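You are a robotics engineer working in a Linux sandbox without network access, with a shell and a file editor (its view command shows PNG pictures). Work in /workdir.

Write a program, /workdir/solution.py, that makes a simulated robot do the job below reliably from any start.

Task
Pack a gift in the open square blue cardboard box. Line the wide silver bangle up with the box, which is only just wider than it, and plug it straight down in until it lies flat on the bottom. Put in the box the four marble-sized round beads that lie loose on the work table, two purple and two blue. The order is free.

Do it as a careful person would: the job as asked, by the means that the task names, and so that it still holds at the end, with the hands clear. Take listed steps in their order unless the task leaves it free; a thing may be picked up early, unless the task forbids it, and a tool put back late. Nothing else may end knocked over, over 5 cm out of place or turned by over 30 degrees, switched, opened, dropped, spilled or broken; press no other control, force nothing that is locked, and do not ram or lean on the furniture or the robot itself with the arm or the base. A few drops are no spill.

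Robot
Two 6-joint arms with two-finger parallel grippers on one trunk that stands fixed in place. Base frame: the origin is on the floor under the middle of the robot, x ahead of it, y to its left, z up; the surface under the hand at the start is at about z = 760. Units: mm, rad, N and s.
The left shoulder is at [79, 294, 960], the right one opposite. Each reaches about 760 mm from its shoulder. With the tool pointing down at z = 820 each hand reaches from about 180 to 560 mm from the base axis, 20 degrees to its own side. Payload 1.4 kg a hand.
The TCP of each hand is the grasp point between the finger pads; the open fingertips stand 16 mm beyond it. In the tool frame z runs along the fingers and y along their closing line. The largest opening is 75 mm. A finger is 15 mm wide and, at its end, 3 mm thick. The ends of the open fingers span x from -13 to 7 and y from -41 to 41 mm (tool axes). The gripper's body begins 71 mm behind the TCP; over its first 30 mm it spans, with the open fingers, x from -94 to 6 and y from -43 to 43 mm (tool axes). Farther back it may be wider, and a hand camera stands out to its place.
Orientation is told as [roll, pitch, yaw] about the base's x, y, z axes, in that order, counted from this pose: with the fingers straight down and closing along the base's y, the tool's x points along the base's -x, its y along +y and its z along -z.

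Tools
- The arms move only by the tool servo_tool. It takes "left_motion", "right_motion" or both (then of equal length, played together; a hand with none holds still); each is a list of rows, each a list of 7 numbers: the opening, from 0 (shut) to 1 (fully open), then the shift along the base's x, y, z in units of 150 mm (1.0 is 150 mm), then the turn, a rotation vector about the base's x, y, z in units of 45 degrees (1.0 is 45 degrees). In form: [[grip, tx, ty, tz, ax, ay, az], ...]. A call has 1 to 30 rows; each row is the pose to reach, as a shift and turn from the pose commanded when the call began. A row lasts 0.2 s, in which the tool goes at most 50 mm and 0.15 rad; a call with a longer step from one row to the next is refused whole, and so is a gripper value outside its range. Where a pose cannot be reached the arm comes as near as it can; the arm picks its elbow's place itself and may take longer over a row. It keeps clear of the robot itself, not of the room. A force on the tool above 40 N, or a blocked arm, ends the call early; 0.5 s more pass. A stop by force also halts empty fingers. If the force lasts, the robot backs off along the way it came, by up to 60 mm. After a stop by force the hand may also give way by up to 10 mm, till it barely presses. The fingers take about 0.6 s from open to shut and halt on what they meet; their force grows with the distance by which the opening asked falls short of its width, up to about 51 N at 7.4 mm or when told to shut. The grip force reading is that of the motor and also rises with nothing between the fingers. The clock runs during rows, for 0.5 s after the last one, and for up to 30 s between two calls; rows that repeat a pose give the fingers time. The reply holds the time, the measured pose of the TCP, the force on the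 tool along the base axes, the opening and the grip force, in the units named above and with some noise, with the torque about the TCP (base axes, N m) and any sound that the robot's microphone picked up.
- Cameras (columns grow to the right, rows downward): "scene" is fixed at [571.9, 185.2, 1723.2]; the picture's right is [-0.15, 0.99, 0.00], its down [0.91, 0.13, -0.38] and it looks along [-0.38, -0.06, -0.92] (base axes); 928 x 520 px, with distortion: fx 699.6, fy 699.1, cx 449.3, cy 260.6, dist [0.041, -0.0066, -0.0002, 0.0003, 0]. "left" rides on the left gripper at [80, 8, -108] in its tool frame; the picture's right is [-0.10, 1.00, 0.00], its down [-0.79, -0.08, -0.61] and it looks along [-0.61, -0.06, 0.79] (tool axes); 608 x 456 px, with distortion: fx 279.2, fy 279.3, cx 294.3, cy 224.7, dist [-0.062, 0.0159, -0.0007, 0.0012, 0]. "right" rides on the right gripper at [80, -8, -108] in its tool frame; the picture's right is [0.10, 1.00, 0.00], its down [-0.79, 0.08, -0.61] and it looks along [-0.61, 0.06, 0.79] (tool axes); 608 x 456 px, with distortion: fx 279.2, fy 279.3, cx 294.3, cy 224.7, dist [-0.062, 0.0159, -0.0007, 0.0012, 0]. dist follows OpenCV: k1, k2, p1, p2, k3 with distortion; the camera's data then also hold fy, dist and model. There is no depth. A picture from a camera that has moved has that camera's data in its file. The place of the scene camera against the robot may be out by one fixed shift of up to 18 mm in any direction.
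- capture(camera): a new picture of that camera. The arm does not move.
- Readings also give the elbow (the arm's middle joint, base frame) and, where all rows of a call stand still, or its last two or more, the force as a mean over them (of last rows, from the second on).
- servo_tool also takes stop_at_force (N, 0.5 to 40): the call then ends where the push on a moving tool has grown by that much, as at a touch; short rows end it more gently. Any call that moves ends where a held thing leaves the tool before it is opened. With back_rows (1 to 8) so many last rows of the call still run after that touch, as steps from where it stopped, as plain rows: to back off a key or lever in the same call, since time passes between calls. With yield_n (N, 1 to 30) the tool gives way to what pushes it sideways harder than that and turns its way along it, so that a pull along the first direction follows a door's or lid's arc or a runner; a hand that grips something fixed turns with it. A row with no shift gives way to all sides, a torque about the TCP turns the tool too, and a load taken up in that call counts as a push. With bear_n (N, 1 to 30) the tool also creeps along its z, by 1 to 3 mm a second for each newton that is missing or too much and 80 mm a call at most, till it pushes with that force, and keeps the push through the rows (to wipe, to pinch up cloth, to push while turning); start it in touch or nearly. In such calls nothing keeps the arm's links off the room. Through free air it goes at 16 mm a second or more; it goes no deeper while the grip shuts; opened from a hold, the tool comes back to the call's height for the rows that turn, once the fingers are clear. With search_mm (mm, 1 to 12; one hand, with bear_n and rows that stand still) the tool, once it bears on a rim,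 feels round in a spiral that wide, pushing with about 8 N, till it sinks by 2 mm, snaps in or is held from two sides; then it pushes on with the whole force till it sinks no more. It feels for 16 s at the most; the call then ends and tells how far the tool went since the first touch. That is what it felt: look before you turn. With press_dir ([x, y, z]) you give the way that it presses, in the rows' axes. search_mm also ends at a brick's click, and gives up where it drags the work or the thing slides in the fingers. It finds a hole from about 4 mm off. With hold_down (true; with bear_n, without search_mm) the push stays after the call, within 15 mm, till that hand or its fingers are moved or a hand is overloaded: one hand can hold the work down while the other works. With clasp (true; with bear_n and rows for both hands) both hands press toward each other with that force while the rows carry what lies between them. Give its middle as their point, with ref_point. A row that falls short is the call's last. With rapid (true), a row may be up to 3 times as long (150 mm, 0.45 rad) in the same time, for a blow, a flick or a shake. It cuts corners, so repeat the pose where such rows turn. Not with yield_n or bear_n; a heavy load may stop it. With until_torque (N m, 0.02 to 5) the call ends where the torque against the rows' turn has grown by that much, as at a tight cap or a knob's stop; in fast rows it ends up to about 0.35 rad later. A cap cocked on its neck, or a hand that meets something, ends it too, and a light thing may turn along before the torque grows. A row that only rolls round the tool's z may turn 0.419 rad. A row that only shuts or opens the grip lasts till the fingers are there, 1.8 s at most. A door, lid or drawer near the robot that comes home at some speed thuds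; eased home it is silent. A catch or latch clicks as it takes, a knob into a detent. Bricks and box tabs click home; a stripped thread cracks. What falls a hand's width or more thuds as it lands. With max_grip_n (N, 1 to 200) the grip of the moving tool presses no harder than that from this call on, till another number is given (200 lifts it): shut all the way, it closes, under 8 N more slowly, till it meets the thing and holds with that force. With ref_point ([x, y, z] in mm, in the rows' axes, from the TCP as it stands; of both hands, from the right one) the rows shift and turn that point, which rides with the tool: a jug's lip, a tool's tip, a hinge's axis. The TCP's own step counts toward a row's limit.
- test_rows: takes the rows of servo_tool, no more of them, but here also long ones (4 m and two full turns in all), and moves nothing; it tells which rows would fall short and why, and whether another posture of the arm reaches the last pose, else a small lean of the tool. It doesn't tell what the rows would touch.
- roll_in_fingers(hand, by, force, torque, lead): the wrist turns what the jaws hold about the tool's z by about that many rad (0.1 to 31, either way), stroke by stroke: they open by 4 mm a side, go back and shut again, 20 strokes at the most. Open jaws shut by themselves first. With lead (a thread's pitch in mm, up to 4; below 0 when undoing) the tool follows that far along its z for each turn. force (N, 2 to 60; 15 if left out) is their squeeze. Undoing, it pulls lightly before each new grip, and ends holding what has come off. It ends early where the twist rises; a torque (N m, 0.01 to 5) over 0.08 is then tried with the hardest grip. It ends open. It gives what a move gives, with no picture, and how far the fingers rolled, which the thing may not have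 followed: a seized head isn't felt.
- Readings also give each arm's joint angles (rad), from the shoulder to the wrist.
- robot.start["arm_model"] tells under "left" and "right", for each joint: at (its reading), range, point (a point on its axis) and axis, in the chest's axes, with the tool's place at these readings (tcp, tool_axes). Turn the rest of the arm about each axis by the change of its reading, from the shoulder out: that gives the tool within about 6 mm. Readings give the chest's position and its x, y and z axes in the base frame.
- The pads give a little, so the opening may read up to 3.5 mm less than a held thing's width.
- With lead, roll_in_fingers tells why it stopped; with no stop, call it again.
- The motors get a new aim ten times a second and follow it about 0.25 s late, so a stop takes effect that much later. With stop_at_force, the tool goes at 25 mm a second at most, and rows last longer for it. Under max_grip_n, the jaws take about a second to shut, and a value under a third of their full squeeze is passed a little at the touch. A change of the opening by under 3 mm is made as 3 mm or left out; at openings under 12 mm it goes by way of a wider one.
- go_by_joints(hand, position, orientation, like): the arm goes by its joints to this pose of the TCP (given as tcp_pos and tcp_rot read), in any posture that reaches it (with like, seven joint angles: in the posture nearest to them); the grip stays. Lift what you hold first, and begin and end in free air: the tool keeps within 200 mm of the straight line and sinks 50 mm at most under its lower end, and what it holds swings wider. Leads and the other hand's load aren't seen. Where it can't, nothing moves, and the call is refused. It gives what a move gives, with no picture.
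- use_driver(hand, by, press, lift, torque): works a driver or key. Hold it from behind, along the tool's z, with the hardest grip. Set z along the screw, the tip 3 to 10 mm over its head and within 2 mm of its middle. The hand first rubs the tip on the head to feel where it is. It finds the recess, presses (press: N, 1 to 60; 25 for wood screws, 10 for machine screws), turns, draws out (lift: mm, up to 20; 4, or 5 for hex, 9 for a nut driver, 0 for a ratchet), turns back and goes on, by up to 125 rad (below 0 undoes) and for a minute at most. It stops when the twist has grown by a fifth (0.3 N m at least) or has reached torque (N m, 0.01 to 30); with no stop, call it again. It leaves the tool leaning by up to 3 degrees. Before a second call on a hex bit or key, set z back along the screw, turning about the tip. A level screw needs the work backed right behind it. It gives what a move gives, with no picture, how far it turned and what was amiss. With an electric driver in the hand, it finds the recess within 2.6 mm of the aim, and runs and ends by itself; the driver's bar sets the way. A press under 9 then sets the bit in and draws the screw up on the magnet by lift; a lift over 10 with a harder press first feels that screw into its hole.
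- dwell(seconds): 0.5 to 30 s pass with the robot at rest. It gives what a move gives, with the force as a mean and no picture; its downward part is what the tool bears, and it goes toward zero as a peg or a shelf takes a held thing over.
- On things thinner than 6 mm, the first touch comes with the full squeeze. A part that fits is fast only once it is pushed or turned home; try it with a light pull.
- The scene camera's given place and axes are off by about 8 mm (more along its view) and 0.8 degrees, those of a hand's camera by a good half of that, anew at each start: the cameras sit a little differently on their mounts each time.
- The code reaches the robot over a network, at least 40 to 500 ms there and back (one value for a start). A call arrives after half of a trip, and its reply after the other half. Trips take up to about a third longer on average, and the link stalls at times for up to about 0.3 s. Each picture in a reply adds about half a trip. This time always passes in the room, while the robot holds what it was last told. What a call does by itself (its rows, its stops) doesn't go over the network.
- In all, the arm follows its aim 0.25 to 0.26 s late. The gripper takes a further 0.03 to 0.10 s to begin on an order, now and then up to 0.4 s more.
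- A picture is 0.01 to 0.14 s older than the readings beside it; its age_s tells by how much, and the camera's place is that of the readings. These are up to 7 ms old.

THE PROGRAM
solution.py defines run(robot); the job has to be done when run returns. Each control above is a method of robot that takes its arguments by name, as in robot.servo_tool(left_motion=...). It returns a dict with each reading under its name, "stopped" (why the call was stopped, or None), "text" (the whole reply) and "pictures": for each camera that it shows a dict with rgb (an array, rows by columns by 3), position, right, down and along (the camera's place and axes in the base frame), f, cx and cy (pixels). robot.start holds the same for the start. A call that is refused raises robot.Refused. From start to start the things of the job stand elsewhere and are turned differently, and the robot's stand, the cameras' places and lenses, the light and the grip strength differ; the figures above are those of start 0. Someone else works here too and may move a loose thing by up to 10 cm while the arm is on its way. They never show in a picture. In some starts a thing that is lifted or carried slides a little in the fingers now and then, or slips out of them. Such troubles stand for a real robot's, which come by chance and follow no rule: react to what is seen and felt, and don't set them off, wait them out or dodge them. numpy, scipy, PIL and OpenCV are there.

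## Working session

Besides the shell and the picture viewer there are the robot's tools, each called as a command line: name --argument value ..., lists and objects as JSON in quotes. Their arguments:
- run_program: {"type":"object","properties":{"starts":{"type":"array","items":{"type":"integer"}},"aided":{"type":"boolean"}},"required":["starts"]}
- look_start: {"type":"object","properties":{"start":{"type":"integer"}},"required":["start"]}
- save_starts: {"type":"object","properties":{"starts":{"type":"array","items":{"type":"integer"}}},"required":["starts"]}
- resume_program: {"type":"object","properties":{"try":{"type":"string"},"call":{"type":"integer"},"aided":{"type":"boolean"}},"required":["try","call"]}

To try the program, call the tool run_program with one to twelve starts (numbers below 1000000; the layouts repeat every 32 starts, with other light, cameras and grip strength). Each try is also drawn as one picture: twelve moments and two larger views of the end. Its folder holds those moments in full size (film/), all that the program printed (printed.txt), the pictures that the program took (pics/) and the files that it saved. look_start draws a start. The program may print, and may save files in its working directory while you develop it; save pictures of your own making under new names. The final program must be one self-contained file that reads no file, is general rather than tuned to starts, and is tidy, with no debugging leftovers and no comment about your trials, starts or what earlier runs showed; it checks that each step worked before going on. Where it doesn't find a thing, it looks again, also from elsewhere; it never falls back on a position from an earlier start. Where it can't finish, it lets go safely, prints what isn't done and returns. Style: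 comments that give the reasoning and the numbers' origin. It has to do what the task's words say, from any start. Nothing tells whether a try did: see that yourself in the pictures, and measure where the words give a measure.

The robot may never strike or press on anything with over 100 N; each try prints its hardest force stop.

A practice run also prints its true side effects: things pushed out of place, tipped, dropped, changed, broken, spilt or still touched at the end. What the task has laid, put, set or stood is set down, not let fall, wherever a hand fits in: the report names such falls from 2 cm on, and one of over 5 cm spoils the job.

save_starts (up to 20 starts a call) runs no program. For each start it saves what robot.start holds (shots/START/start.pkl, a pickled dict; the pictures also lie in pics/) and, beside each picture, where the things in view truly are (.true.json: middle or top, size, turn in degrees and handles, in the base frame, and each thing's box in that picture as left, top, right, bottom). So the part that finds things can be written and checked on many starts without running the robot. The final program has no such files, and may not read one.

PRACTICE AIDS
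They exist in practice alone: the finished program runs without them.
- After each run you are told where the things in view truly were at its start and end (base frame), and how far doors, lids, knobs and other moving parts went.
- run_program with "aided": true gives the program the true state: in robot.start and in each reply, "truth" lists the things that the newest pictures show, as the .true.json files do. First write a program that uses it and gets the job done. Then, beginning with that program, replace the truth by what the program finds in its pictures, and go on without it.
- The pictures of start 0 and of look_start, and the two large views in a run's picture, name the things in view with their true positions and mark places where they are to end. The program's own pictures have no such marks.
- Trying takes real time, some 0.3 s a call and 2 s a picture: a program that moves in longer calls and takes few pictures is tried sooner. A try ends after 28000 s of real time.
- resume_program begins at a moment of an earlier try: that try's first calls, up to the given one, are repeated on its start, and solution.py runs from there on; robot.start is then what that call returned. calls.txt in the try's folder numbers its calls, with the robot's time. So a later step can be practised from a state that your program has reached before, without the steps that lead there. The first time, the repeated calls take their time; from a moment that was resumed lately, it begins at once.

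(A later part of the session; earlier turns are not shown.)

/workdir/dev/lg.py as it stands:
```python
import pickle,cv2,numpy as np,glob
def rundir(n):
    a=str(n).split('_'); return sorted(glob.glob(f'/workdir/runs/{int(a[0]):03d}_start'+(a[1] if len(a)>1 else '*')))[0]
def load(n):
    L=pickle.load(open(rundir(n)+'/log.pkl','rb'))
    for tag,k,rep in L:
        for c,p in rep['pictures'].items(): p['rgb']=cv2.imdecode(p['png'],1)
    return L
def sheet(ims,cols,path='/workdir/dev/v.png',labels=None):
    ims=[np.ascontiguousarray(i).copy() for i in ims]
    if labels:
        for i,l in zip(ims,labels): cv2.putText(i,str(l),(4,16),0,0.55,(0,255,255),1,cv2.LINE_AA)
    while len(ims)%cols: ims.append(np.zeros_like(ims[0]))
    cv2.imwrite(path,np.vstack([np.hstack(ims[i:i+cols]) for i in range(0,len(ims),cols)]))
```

```bash
cd /workdir/dev && python3 show.py 17_2 38 40 51 -n 3 -z 1.4 90 0 500 340; python3 tt.py 17_3 40 110 | grep -v test | cut -c1-230
```

```text
[40] right TRUE ban(352,-6,769/0) box(495,-82,773/0) | Box [489.7 -83.1 758.5] yaw 19.3 lean [4.4 -2.1] 0.99
[41] t=63 r to [495.9 -86 848.6] rpy [0 -15 26.1] err [0.9 -1.8 -0.4] F [-10.7, -4.3, -1.6] w 74.9
[42] right TRUE ban(352,-6,769/0) box(495,-82,773/0) | Box [497.1 -87.8 758.3] yaw 19.1 lean [0.4 -0.2] 0.97
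[44] t=66 r to [357.5 -10 844.8] rpy [0 -15 44.3] err [2.3 -0.3 -1.1] F [5.2, 3.9, -0.1] w 74.9
[45] right TRUE ban(352,-6,769/0) box(495,-82,773/0) | Ring [352.3 -10.7 779.3] lean [0.7 0.3] 0.35
[46] t=68 r to [350.8 -12.2 809.6] rpy [0 -15 44.3] err [0.8 -0.8 0.8] F [1.0, 0.0, 1.3] w 74.9
[47] right TRUE ban(352,-6,769/0) box(495,-82,773/0) | Ring [353.8 -9.2 773.2] lean [-1.7 -0.2] 0.45
[48] t=70 r opening 26 -> 26.3 force 0.1 moved [-1.5 0.7 -1.5] F [1.9, 0.1, 1.1]
[49] t=72 r to [352.3 -10.7 778.5] rpy [0 -15 44.3] err [0.4 0.5 0.5] F [-0.6, 0.2, 1.4] w 26.3
[50] t=73 r to [352.3 -10.7 764.5] rpy [0 -15 44.3] err [0.3 0.7 11.7] F [0.8, 1.3, 7.6] w 25.9
[52] right TRUE ban(352,-6,769/0) box(495,-82,773/0) | Ring [350.7 -11.8 777.3] lean [-0.4 0.2] 0.32
[53] t=76 r to [349.1 -13.3 782.6] rpy [0 -15 44.3] err [-1.3 -0.7 -0.5] F [5.5, 5.1, -2.1] w 26.3
[54] right TRUE ban(352,-6,769/0) box(495,-82,773/0) | Ring [350.7 -10.5 777.3] lean [-0.6 -0.3] 0.32
[55] t=82 r opening 75 -> 47.9 force 0.1 moved [-1.7 -1.6 -0.1] F [1.9, 0.6, -1.3]
[56] right TRUE ban(352,-6,769/1) box(495,-82,773/0) | Ring [350.8 -11.2 777.5] lean [-0.8 -0.5] 0.25
[57] t=84 r to [346 -15.8 826.9] rpy [0 -15 44.3] err [-2.1 -1 -2.6] F [0.5, -0.2, -3.1] w 47.9
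[58] t=87 r to [490.5 -90.4 824.9] rpy [-11.9 -23.3 29.8] err [-3.8 3.2 -4.7] F [-5.6, -2.8, -0.1] w 48.2
[59] t=88 r to [490.5 -90.4 824.9] rpy [-11.9 -23.3 29.8] err [-1.3 -0.4 -3.7] F [-1.3, -0.8, -3.4] w 48.2
[60] right TRUE ban(497,-83,809/13) box(495,-82,773/0) | Ring [495.8 -88.4 817.7] lean [-14.4 4.7] 0.14 | Box [498.4 -88.4 760.3] yaw 19.2 lean [-1.3 0.1] 1.00
[61] t=90 r to [489.5 -91 807.9] rpy [-11.9 -23.3 29.8] err [-4 -1.5 -2.2] F [-0.5, -1.2, -1.1] w 48.2
[62] right TRUE ban(495,-87,795/15) box(495,-82,773/0) | Ring [492.1 -90 802] lean [-14.5 5.1] 0.23 | Box [495.7 -85.8 758.8] yaw 19.5 lean [-0.4 -0] 1.00
[63] t=92 r to [487.8 -88.4 817.3] rpy [-11.9 -23.3 29.8] err [2 -2.4 -0.3] F [-0.2, -1.8, -3.6] w 48.2
[64] right TRUE ban(499,-85,806/15) box(495,-82,773/0) | Ring [496.5 -88.6 800] lean [-13.9 8.2] 0.13 | Box [495.7 -85.7 758.6] yaw 19.9 lean [0.4 -0.2] 1.00
[65] t=93 r to [488.4 -87.4 831.2] rpy [-11.9 -23.3 29.8] err [1.9 -1.7 -0.4] F [0.4, -0.7, -3.5] w 48.2
[66] right TRUE ban(499,-84,819/15) box(495,-82,773/0) | Ring [497 -86.7 827.5] lean [-15.9 5.4] 0.09 | Box [496.1 -85.9 759.5] yaw 19.7 lean [0.1 0.1] 1.00
[67] t=95 r to [488.2 -88.3 818.1] rpy [-11.9 -23.3 29.8] err [3.1 -0.5 4] F [0.7, 0.0, 0.0] w 48.2
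[68] right TRUE ban(500,-83,812/15) box(495,-82,773/0) | Ring [498 -86.4 816.7] lean [-15.9 3.3] 0.12 | Box [495.8 -86.5 758.5] yaw 19.7 lean [0.1 0.3] 1.00
[69] t=97 r to [488 -89.3 819.2] rpy [-11.9 -23.3 29.8] err [-1.8 -2.1 -2.7] F [-0.6, -0.8, 0.3] w 48.2
[70] right TRUE ban(495,-86,806/15) box(495,-82,773/0) | Ring [492.8 -89.1 811] lean [-15.2 3.5] 0.18 | Box [495.8 -85.8 758.9] yaw 19.7 lean [-0.2 -0.2] 1.00
[71] t=98 r to [487.7 -89 819.5] rpy [-11.9 -23.3 29.8] err [0.7 1.4 -1.1] F [6.1, 3.8, -2.6] w 48.2
[72] right TRUE ban(497,-82,807/15) box(495,-82,773/0) | Ring [494.9 -85.1 801.6] lean [-13.9 8.2] 0.15 | Box [495.8 -85.6 759.4] yaw 19.8 lean [-0.2 -0.1] 1.00
[73] t=100 r to [488.4 -87.3 821.3] rpy [-11.9 -23.3 29.8] err [-1.7 -1.1 -2.9] F [0.9, -0.4, -2.2] w 48.2
[74] right TRUE ban(496,-83,807/15) box(495,-82,773/0) | Ring [493.3 -86 814.7] lean [-14.5 5] 0.13 | Box [495.8 -85.8 759.3] yaw 19.7 lean [0.1 0.2] 1.00
## the bangle can't be lined up with the box
[75] t=101 r to [486.7 -88.4 825.4] rpy [-11.8 -23.1 29.6] err [0.3 0.8 -1.1] F [2.7, 0.9, -3.9] w 48.2
[76] t=104 r to [345.7 -16.3 827.1] rpy [0 -15 44.3] err [2.6 0.3 1.9] F [2.8, 3.1, -1.3] w 48.2
[77] t=106 r to [345.7 -16.3 794.1] rpy [0 -15 44.3] err [1.3 -1.5 2.7] F [0.4, 0.0, 1.0] w 48.2
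[78] t=107 r to [345.7 -16.3 774.1] rpy [0 -15 44.3] err [-0.6 -1.2 8.2] F [-0.2, -0.9, 3.0] w 48.2
[80] t=109 r opening 32 -> 32.0 force 0.0 moved [0.8 0.2 -0.1] F [0.6, 0.6, -1.6]
[81] t=111 r to [346.3 -18.8 822.5] rpy [-0.3 -15.3 43.8] err [2 2.6 3.7] F [-1.8, -3.0, -2.4] w 32.0
[82] t=115 r to [240 -515 950] rpy [0 0 -50] err [-1 -0.2 0.2] F [-2.2, 5.7, -2.2] w 32.0
[83] scene TRUE ban(351,-9,769/0) box(495,-82,773/0) | Box [483.7 -100.7 749.2] yaw 20.1 lean [-0.7 -0.3] 1.00 | Ring [344.4 -24.4 774.5] lean [-0.1 0] 0.54 | Bead [430.6 -251.5 768] | Bead [314.6 -202.8 768] | Bead [322.6 -104.9 
[85] t=118 r opening 75 -> 74.9 force 0.0 moved [-0.2 0.1 0] F [-2.2, 3.7, -1.7]
[86] t=122 r to [483.7 -100.7 839.2] rpy [0 -10 25.2] err [0.1 -0.4 2] F [-7.7, -3.8, -1.1] w 74.9
[87] right TRUE ban(351,-9,769/0) box(495,-82,773/0) | Box [494.5 -85.3 757.7] yaw 19.1 lean [0.8 -0.2] 1.00
[89] t=124 r to [354.8 -10.9 843.2] rpy [-0 -15 44.4] err [1.4 -1.3 1.6] F [4.5, 3.2, 0.1] w 74.9
[90] right TRUE ban(351,-9,769/0) box(495,-82,773/0) | Ring [350.9 -14.1 778.8] lean [0.9 0.8] 0.36
[91] t=127 r to [349.4 -15.6 809] rpy [-0 -15 44.4] err [1.5 0.3 1.6] F [-0.6, -1.8, 0.9] w 74.9
[92] right TRUE ban(351,-9,769/0) box(495,-82,773/0) | Ring [350.2 -13.5 776.8] lean [-0.5 1.2] 0.44
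[93] t=128 r opening 26 -> 25.9 force 0.1 moved [-2.4 -0.4 -3.2] F [2.9, 1.6, -0.4]
[94] t=130 r to [348.7 -15 782.1] rpy [-0 -15 44.4] err [0.6 0.6 0.7] F [-0.2, -0.4, 1.3] w 25.9
[95] t=131 r to [348.7 -15 768.1] rpy [-0 -15 44.4] err [1.8 -0.9 7.8] F [-0.9, -1.2, 8.5] w 25.9
[97] right TRUE ban(351,-9,769/0) box(495,-82,773/0) | Ring [350.4 -14.8 777.2] lean [-0.4 -0] 0.30
[98] t=134 r to [348.8 -16.3 782.5] rpy [-0 -15 44.4] err [-0.6 0 -0.6] F [2.8, 1.1, -1.2] w 25.9
[99] right TRUE ban(351,-9,769/0) box(495,-82,773/0) | Ring [350.2 -14 777.2] lean [-0.5 -0] 0.33
[100] t=140 r opening 75 -> 50.8 force 0.0 moved [-0.5 -0.6 0.2] F [-0.4, -0.3, -1.6]
[101] right TRUE ban(351,-9,769/0) box(495,-82,773/0) | Ring [349.6 -15.1 777.3] lean [-0.4 0.2] 0.27
[102] t=142 r to [347.7 -17 827.1] rpy [-0 -15 44.4] err [-1.2 -1 -3.7] F [0.5, 1.5, -3.5] w 50.8
[103] t=145 r to [491.9 -86.2 825.3] rpy [-12 -23.2 30.1] err [0.5 2.2 -1.1] F [-6.0, -3.0, -0.3] w 50.8
[104] right TRUE ban(497,-77,812/14) box(495,-82,773/0) | Ring [495.7 -83.5 806] lean [-13.3 7.5] 0.17 | Box [497.7 -88.8 759.1] yaw 19.0 lean [-0.8 0.8] 0.95
[105] t=147 r to [493 -87.7 831.8] rpy [-12 -23.2 30.1] err [-2.8 -0.2 -2.7] F [5.9, 4.1, -2.9] w 50.8
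[106] right TRUE ban(496,-83,816/15) box(495,-82,773/0) | Ring [493.4 -87.2 823.2] lean [-15.9 4.7] 0.13 | Box [496.3 -85.9 759.4] yaw 19.6 lean [0.1 -0.5] 1.00
[107] t=148 r to [491.6 -87.4 820.6] rpy [-12 -23.2 30.1] err [-0.7 -1 2.6] F [0.7, 0.7, 0.9] w 50.8
[108] right TRUE ban(496,-83,811/15) box(495,-82,773/0) | Ring [494.2 -87.8 817.4] lean [-16.1 5] 0.16 | Box [496.8 -87.4 758.6] yaw 19.4 lean [0.1 -0.1] 1.00
[109] t=150 r to [492.2 -88.4 809.8] rpy [-12 -23.2 30.1] err [-2.2 -0.5 -1] F [4.3, 3.1, -0.1] w 50.8
[110] right TRUE ban(495,-83,796/14) box(495,-82,773/0) | Ring [493.2 -88.2 804.5] lean [-13.6 6] 0.27 | Box [497.7 -87.7 759.5] yaw 19.5 lean [-0.5 -0.2] 1.00
```

View /workdir/dev/v.png

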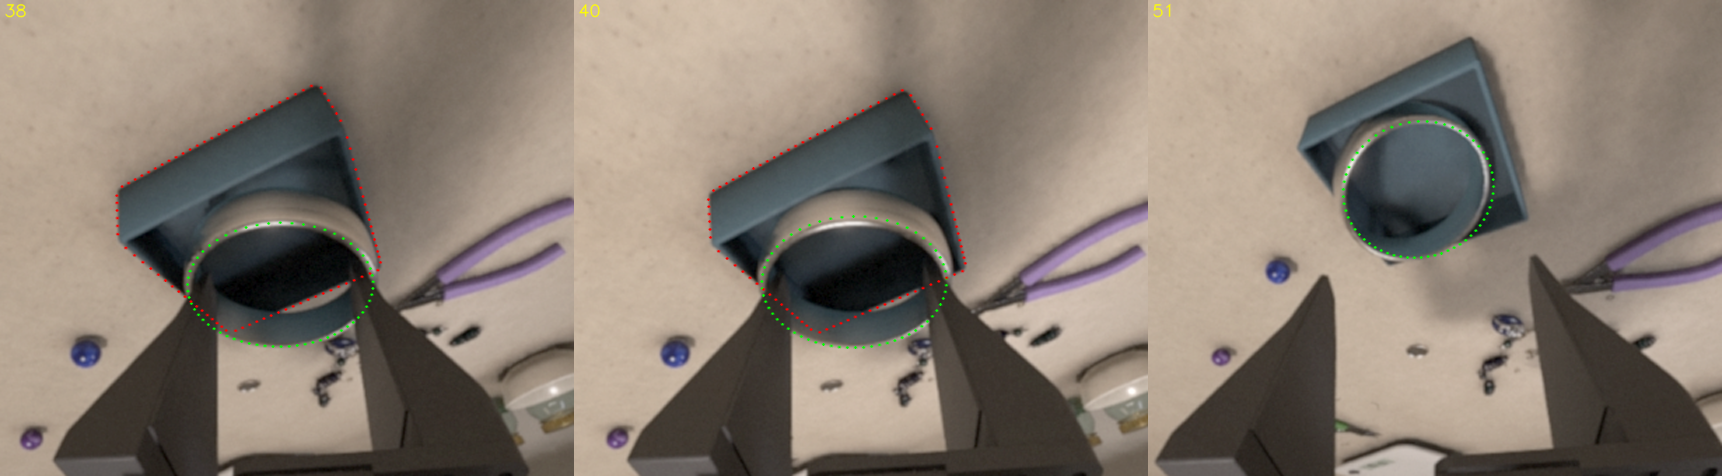

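```bash
cd /workdir/dev && python3 j3.py 17_2 left 23 41; python3 j3.py 17_3 right 57 73
```

```text
 23 dc    0.5  -82.5  -56.0  138.7    0.3   -3.0  dq    0.5  -67.0  -47.1  128.0    0.2    0.4  c-q    1.9  -28.8   -9.5    1.4    4.5   -0.8 
 24 dc    0.5  -11.3   -6.3    1.0    2.0   -5.0  dq    1.8  -18.8   -6.1    0.9    4.9   -4.2  c-q    0.7  -21.4   -9.7    1.5    1.6   -1.5 
 25 dc  282.6  215.3 -310.0    6.7  230.4   16.1  dq  280.2  193.0 -315.4   15.3  220.4   20.1  c-q    3.1    0.8   -4.3   -7.1   11.5   -5.5 
 27 dc    6.4    3.1   45.4  -47.9   -0.5    7.1  dq    5.4    4.2   25.9  -34.0    0.2    0.4  c-q    4.0   -0.3   15.2  -21.0   10.8    1.2 
 29 dc    1.8    5.0   30.1  -39.0    3.9    1.3  dq    1.8    8.6   46.7  -53.6    1.0    0.0  c-q    4.0   -4.0   -1.3   -6.4   13.6    2.4 
 31 dc    3.8  -23.3  -16.1   -5.7   11.4    3.2  dq    3.8   -0.6  -23.5    3.1   15.3    7.7  c-q    4.0  -26.8    6.1  -15.2    9.7   -2.0 
 33 dc    0.0  -12.1  -14.8   46.4  -10.8   -8.7  dq    2.2   -6.7   -3.6   33.7    1.0   -5.0  c-q    1.7  -32.2   -5.1   -2.5   -2.1   -5.8 
 35 dc   -7.2   26.7   28.8  -39.6   -4.5    8.5  dq   -4.4   -0.0   14.8  -31.0   -5.6   -1.2  c-q   -1.1   -5.5    8.9  -11.1   -1.0    3.9 
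 37 dc   -3.5    0.9    2.9   -5.1   -1.7   -8.5  dq   -0.6    0.4    8.5   -3.0   -0.3   -0.6  c-q   -4.0   -4.9    3.2  -13.2   -2.4   -4.0 
 39 dc   26.1  -38.5   31.9   -8.7   15.9   24.5  dq   17.1  -12.8   21.1   -3.2    2.1   14.1  c-q    4.9  -30.5   14.0  -18.6   11.4    6.3 
 41 dc  -81.6  144.0 -215.5  194.6 -239.5  -12.1  dq  -73.7   89.1 -181.5  166.5 -224.2   -5.7  c-q   -2.9   24.3  -19.9    9.4   -3.8   -0.1 
 57 dc    0.5  -94.6  -51.1  131.6   -0.1    8.0  dq    1.0  -86.3  -43.5  130.9   -0.2    6.0  c-q    2.9  -18.8   -7.5   -1.6    2.9    1.9 
 58 dc -258.6  185.6 -236.6  -83.2  208.7    1.4  dq -247.8  167.0 -235.3  -77.6  202.1    9.2  c-q   -8.0   -0.2   -8.8   -7.3    9.5   -5.9 
 59 dc   -5.6  -27.5   -3.1   -0.0    5.5   -2.6  dq   -9.2   -1.7   -0.8   -0.7   -0.4   -1.1  c-q   -4.4  -26.0  -11.1   -6.6   15.4   -7.4 
 61 dc   10.1   10.4   78.1  -88.7   15.2   -0.6  dq    6.5   -4.1   75.9  -87.6   16.5   -0.6  c-q   -0.8  -11.5   -9.0   -7.7   14.1   -7.3 
 63 dc    7.9  -22.9  -29.4   29.1    9.0   12.3  dq    1.0  -10.8  -27.5   27.2    6.6   -1.0  c-q    6.2  -23.7  -10.8   -5.8   16.4    5.9 
 65 dc    0.3  -14.0  -35.1   52.6  -12.2    3.0  dq    1.9  -18.8  -23.5   38.4   -1.7    0.8  c-q    4.6  -18.9  -22.4    8.4    5.9    8.1 
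 67 dc    0.1   39.0   37.0  -47.0    0.3    0.2  dq   -0.3   16.2    8.8  -26.0   -0.1   -0.3  c-q    5.0    3.9    5.8  -12.6    6.4    8.6 
 69 dc    2.1    0.1    6.6   11.3    7.8    2.5  dq    0.9    1.7   16.9   -0.5    2.3    3.9  c-q    6.1    2.3   -4.5   -0.8   11.9    7.1 
 71 dc    1.1  -26.4   -4.2  -16.4   -6.2    1.0  dq    3.8   -2.9   -0.3  -13.1   -2.8   -0.1  c-q    3.5  -21.2   -8.4   -4.0    8.5    8.2 
 73 dc    2.0   -1.5   -9.9   14.2    7.0    2.6  dq    0.6   -0.7   -1.1    9.9    2.2    4.6  c-q    4.9  -22.0  -17.2    0.3   13.3    6.2 
```

```bash
cd /workdir/dev && wc -l p1_head.py p2_vision.py p3_arm.py p4_job.py && cat p1_head.py && cat mk.sh && cat trace.py
```

```text
   68 p1_head.py
  454 p2_vision.py
  267 p3_arm.py
  622 p4_job.py
 1411 total
"""Pack the gift box: plug the bangle in, then set the four beads down inside it.

The arms' readings are off by millimetres and degrees, so they only bring a hand near a thing.
The last stretch is steered by that hand's own camera, which sees the thing and the fingertips
together.  Units are mm, rad and N; "base" and "tool" are the frames of the robot's description.
"""
from collections import namedtuple

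import cv2
import numpy as np
from scipy.ndimage import gaussian_filter1d, map_coordinates
from scipy.optimize import least_squares
from scipy.spatial.transform import Rotation

# The things' sizes.
TABLE_Z = 760.0
BOX_HALF, BOX_HEIGHT, BOX_FLOOR = 39.7, 26.0, 4.0
BANGLE_OUTER, BANGLE_INNER, BANGLE_HEIGHT = 35.5, 32.5, 18.0
BANGLE_RIM = 33.0            # radius of the glinting line along its top
BEAD_RADIUS = 8.0
BEAD_COUNT = 4

# The gripper, in tool axes.  A finger is a right triangle: its edge on the camera's side runs
# straight along z, and the corner at the end of that edge is what the camera sees as the tip.
OPENING = 75.0
TIP_X, TIP_Z, TIP_WIDTH, TIP_THICKNESS = 7.0, 16.0, 11.6, 3.0
FINGER_FLARE = 0.87          # how much wider a finger gets for each mm from its tip
TOOL_DOWN = np.diag([-1.0, 1.0, -1.0])

# Where loose things are looked for: all that the arms reach over the table.
WORK_X, WORK_Y = (200.0, 680.0), (-600.0, 600.0)

UP = np.array([0.0, 0.0, 1.0])
DEG = np.pi / 180


def turn(vector):
    """Rotation matrix of a rotation vector."""
    return cv2.Rodrigues(np.asarray(vector, float))[0]


def turn_vector(matrix):
    return Rotation.from_matrix(matrix).as_rotvec()


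def nearest_rotation(matrix):
    """Axes are reported with few decimals; this makes them orthonormal again."""
    u, _, v = np.linalg.svd(np.asarray(matrix, float))
    return u @ v


def unit(vector):
    return vector / np.linalg.norm(vector, axis=-1, keepdims=True)


def gap(a, b):
    """Distance between two points as seen from above."""
    return float(np.hypot(a[0] - b[0], a[1] - b[1]))


def wrap(angle):
    return (angle + np.pi) % (2 * np.pi) - np.pi


def in_work_area(point):
    return WORK_X[0] < point[0] < WORK_X[1] and WORK_Y[0] < point[1] < WORK_Y[1]


#!/bin/bash
cd /workdir/dev
if [ "$1" = final ]; then cat p1_head.py p2_vision.py p3_arm.py p4_job.py > ../solution.py; else cat p1_head.py p2_vision.py p3_arm.py p4_job.py $1 trace.py > ../solution.py; fi
python3 -m py_compile ../solution.py && wc -l ../solution.py; python3 -m pyflakes ../solution.py 2>/dev/null | head


# ---- dev tracing
import pickle as _pk, time as _tm
np.set_printoptions(precision=1, suppress=True, linewidth=200)
_LOG = []
_OUT = []
def _say(*a):
    _OUT.append(' '.join(str(x) for x in a))
_print = print
def print(*a):
    _say('##', *a); _print(*a)
class _Robot:
    def __init__(s, r):
        s._r = r; s.start = r.start; s.Refused = r.Refused; s.n = 0; s.last = r.start; s.truth = None
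        _LOG.append(('start', _pack(r.start)))
    def __getattr__(s, name):
        def call(**k):
            rep = getattr(s._r, name)(**k); s.n += 1
            if name != 'test_rows': _LOG.append((name, s.n, {a: b for a, b in k.items()}, _pack(rep)))
            if name == 'servo_tool': s.last = rep
            if name == 'test_rows': _say(f'[{s.n}] test', rep['text'][:150])
            if name == 'capture':
                _say(f'[{s.n}] capture', k['camera']); rep['pictures'][k['camera']]['n'] = s.n; s.truth = rep.get('truth')
            return rep
        return call
def _pack(rep):
    rep = dict(rep)
    rep['pictures'] = {c: {k: v for k, v in p.items() if k != 'rgb'} for c, p in rep.get('pictures', {}).items()}
    return rep
_VIEWS = []
_vinit = View.__init__
def _view_init(s, picture, *a, **k):
    _vinit(s, picture, *a, **k); s.n = picture.get('n', 0); s.pic = {k: v for k, v in picture.items() if k != 'rgb'}; s.found = []; s.info = {}
    _VIEWS.append(s)
    for v in _VIEWS[:-6]:
        if v.size[0] < 700: v.image = v.light = v.tint = None
View.__init__ = _view_init
def _wrap(name):
    f = globals()[name]
    def g(view, *a, **k):
        t = _tm.process_time(); _wrap.depth += 1
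        try: r = f(view, *a, **k)
        finally: _wrap.depth -= 1
        if _wrap.depth == 0:
            for x in (r if isinstance(r, list) else [r]):
                if x is not None: view.found.append(('Bead', (x, x, 1)) if isinstance(x, np.ndarray) else (type(x).__name__, tuple(x)))
            def d(x):
                if x is None: return 'None'
                if isinstance(x, Box): return f'Box {x.place} yaw {np.degrees(np.arctan2(x.axes[1,0],x.axes[0,0]))%90:.1f} lean {x.axes[:2,2]/DEG} {x.seen:.2f}'
                if isinstance(x, Ring): return f'Ring {x.place} lean {x.axis[:2]/DEG} {x.seen:.2f}'
                return f'Bead {x}'
            _say(f'     {name}', ' | '.join(d(x) for x in (r if isinstance(r, list) else [r])), f'({_tm.process_time()-t:.1f}s)')
        return r
    globals()[name] = g
_wrap.depth = 0
for _n in ('fit_box', 'find_box', 'fit_rim', 'best_rim', 'find_bangle', 'find_beads'): _wrap(_n)
_aview = Arm.view
def _arm_view(s):
    v = _aview(s); v.info = dict(side=s.side, place=s.place, axes=s.axes, width=s.width, mount=s.mount, lean=s.lean, joints=s.joints); return v
Arm.view = _arm_view
_move, _open = Arm.move, Arm.set_opening
def _arm_move(s, place, axes, speed, **k):
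    d = place - s.place; r = _move(s, place, axes, speed, **k); L = s.robot.last
    _say(f'[{s.robot.n}] t={L["t"]:.0f} {s.side[0]} to', place, 'rpy', Rotation.from_matrix(axes @ TOOL_DOWN).as_euler('xyz') / DEG, 'd', d, 'err', s.place - place, turn_vector(s.axes @ axes.T) / DEG, 'F', L[s.side + '_force'], 'w', s.width, (r or '')[:200], L.get('sound', ''))
    return r
def _arm_open(s, opening, **k):
    if opening == s.opening: return
    p = s.place; _open(s, opening, **k); L = s.robot.last
    _say(f'[{s.robot.n}] t={L["t"]:.0f} {s.side[0]} opening {opening:.0f} -> {s.width} force', L[s.side + '_grasp_force'], 'moved', s.place - p, 'F', L[s.side + '_force'], L['stopped'] or '', L.get('sound', ''))
Arm.move, Arm.set_opening = _arm_move, _arm_open
_follow = Arm.follow
def _arm_follow(s, commands, **k):
    import sys
    p, A = s.place, s.axes; r = _follow(s, commands, **k); L = s.robot.last
    if sys._getframe(1).f_code.co_name == 'press':
        _say(f'[{s.robot.n}] t={L["t"]:.0f} {s.side[0]} press moved', s.place - p, 'turned', turn_vector(s.axes @ A.T) / DEG, 'F', L[s.side + '_force'], L[s.side + '_ft_torque'], 'w', s.width, (r or '')[:200], L.get('sound', ''))
    return r
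Arm.follow = _arm_follow
_run = run
def run(robot):
    try: _run(_Robot(robot))
    except Exception:
        import traceback; _say(traceback.format_exc()); _print(traceback.format_exc()[-600:])
    finally:
        open('trace.txt', 'w').write('\n'.join(_OUT) + '\n')
        _pk.dump(dict(log=_LOG, views=[dict(n=v.n, pic=v.pic, place=v.place, axes=v.axes, table=v.table, found=v.found, info=v.info, covered=cv2.imencode('.png', v.covered)[1]) for v in _VIEWS if v.found or v.info or v.size[0] > 700]), open('trace.pkl', 'wb'))
```

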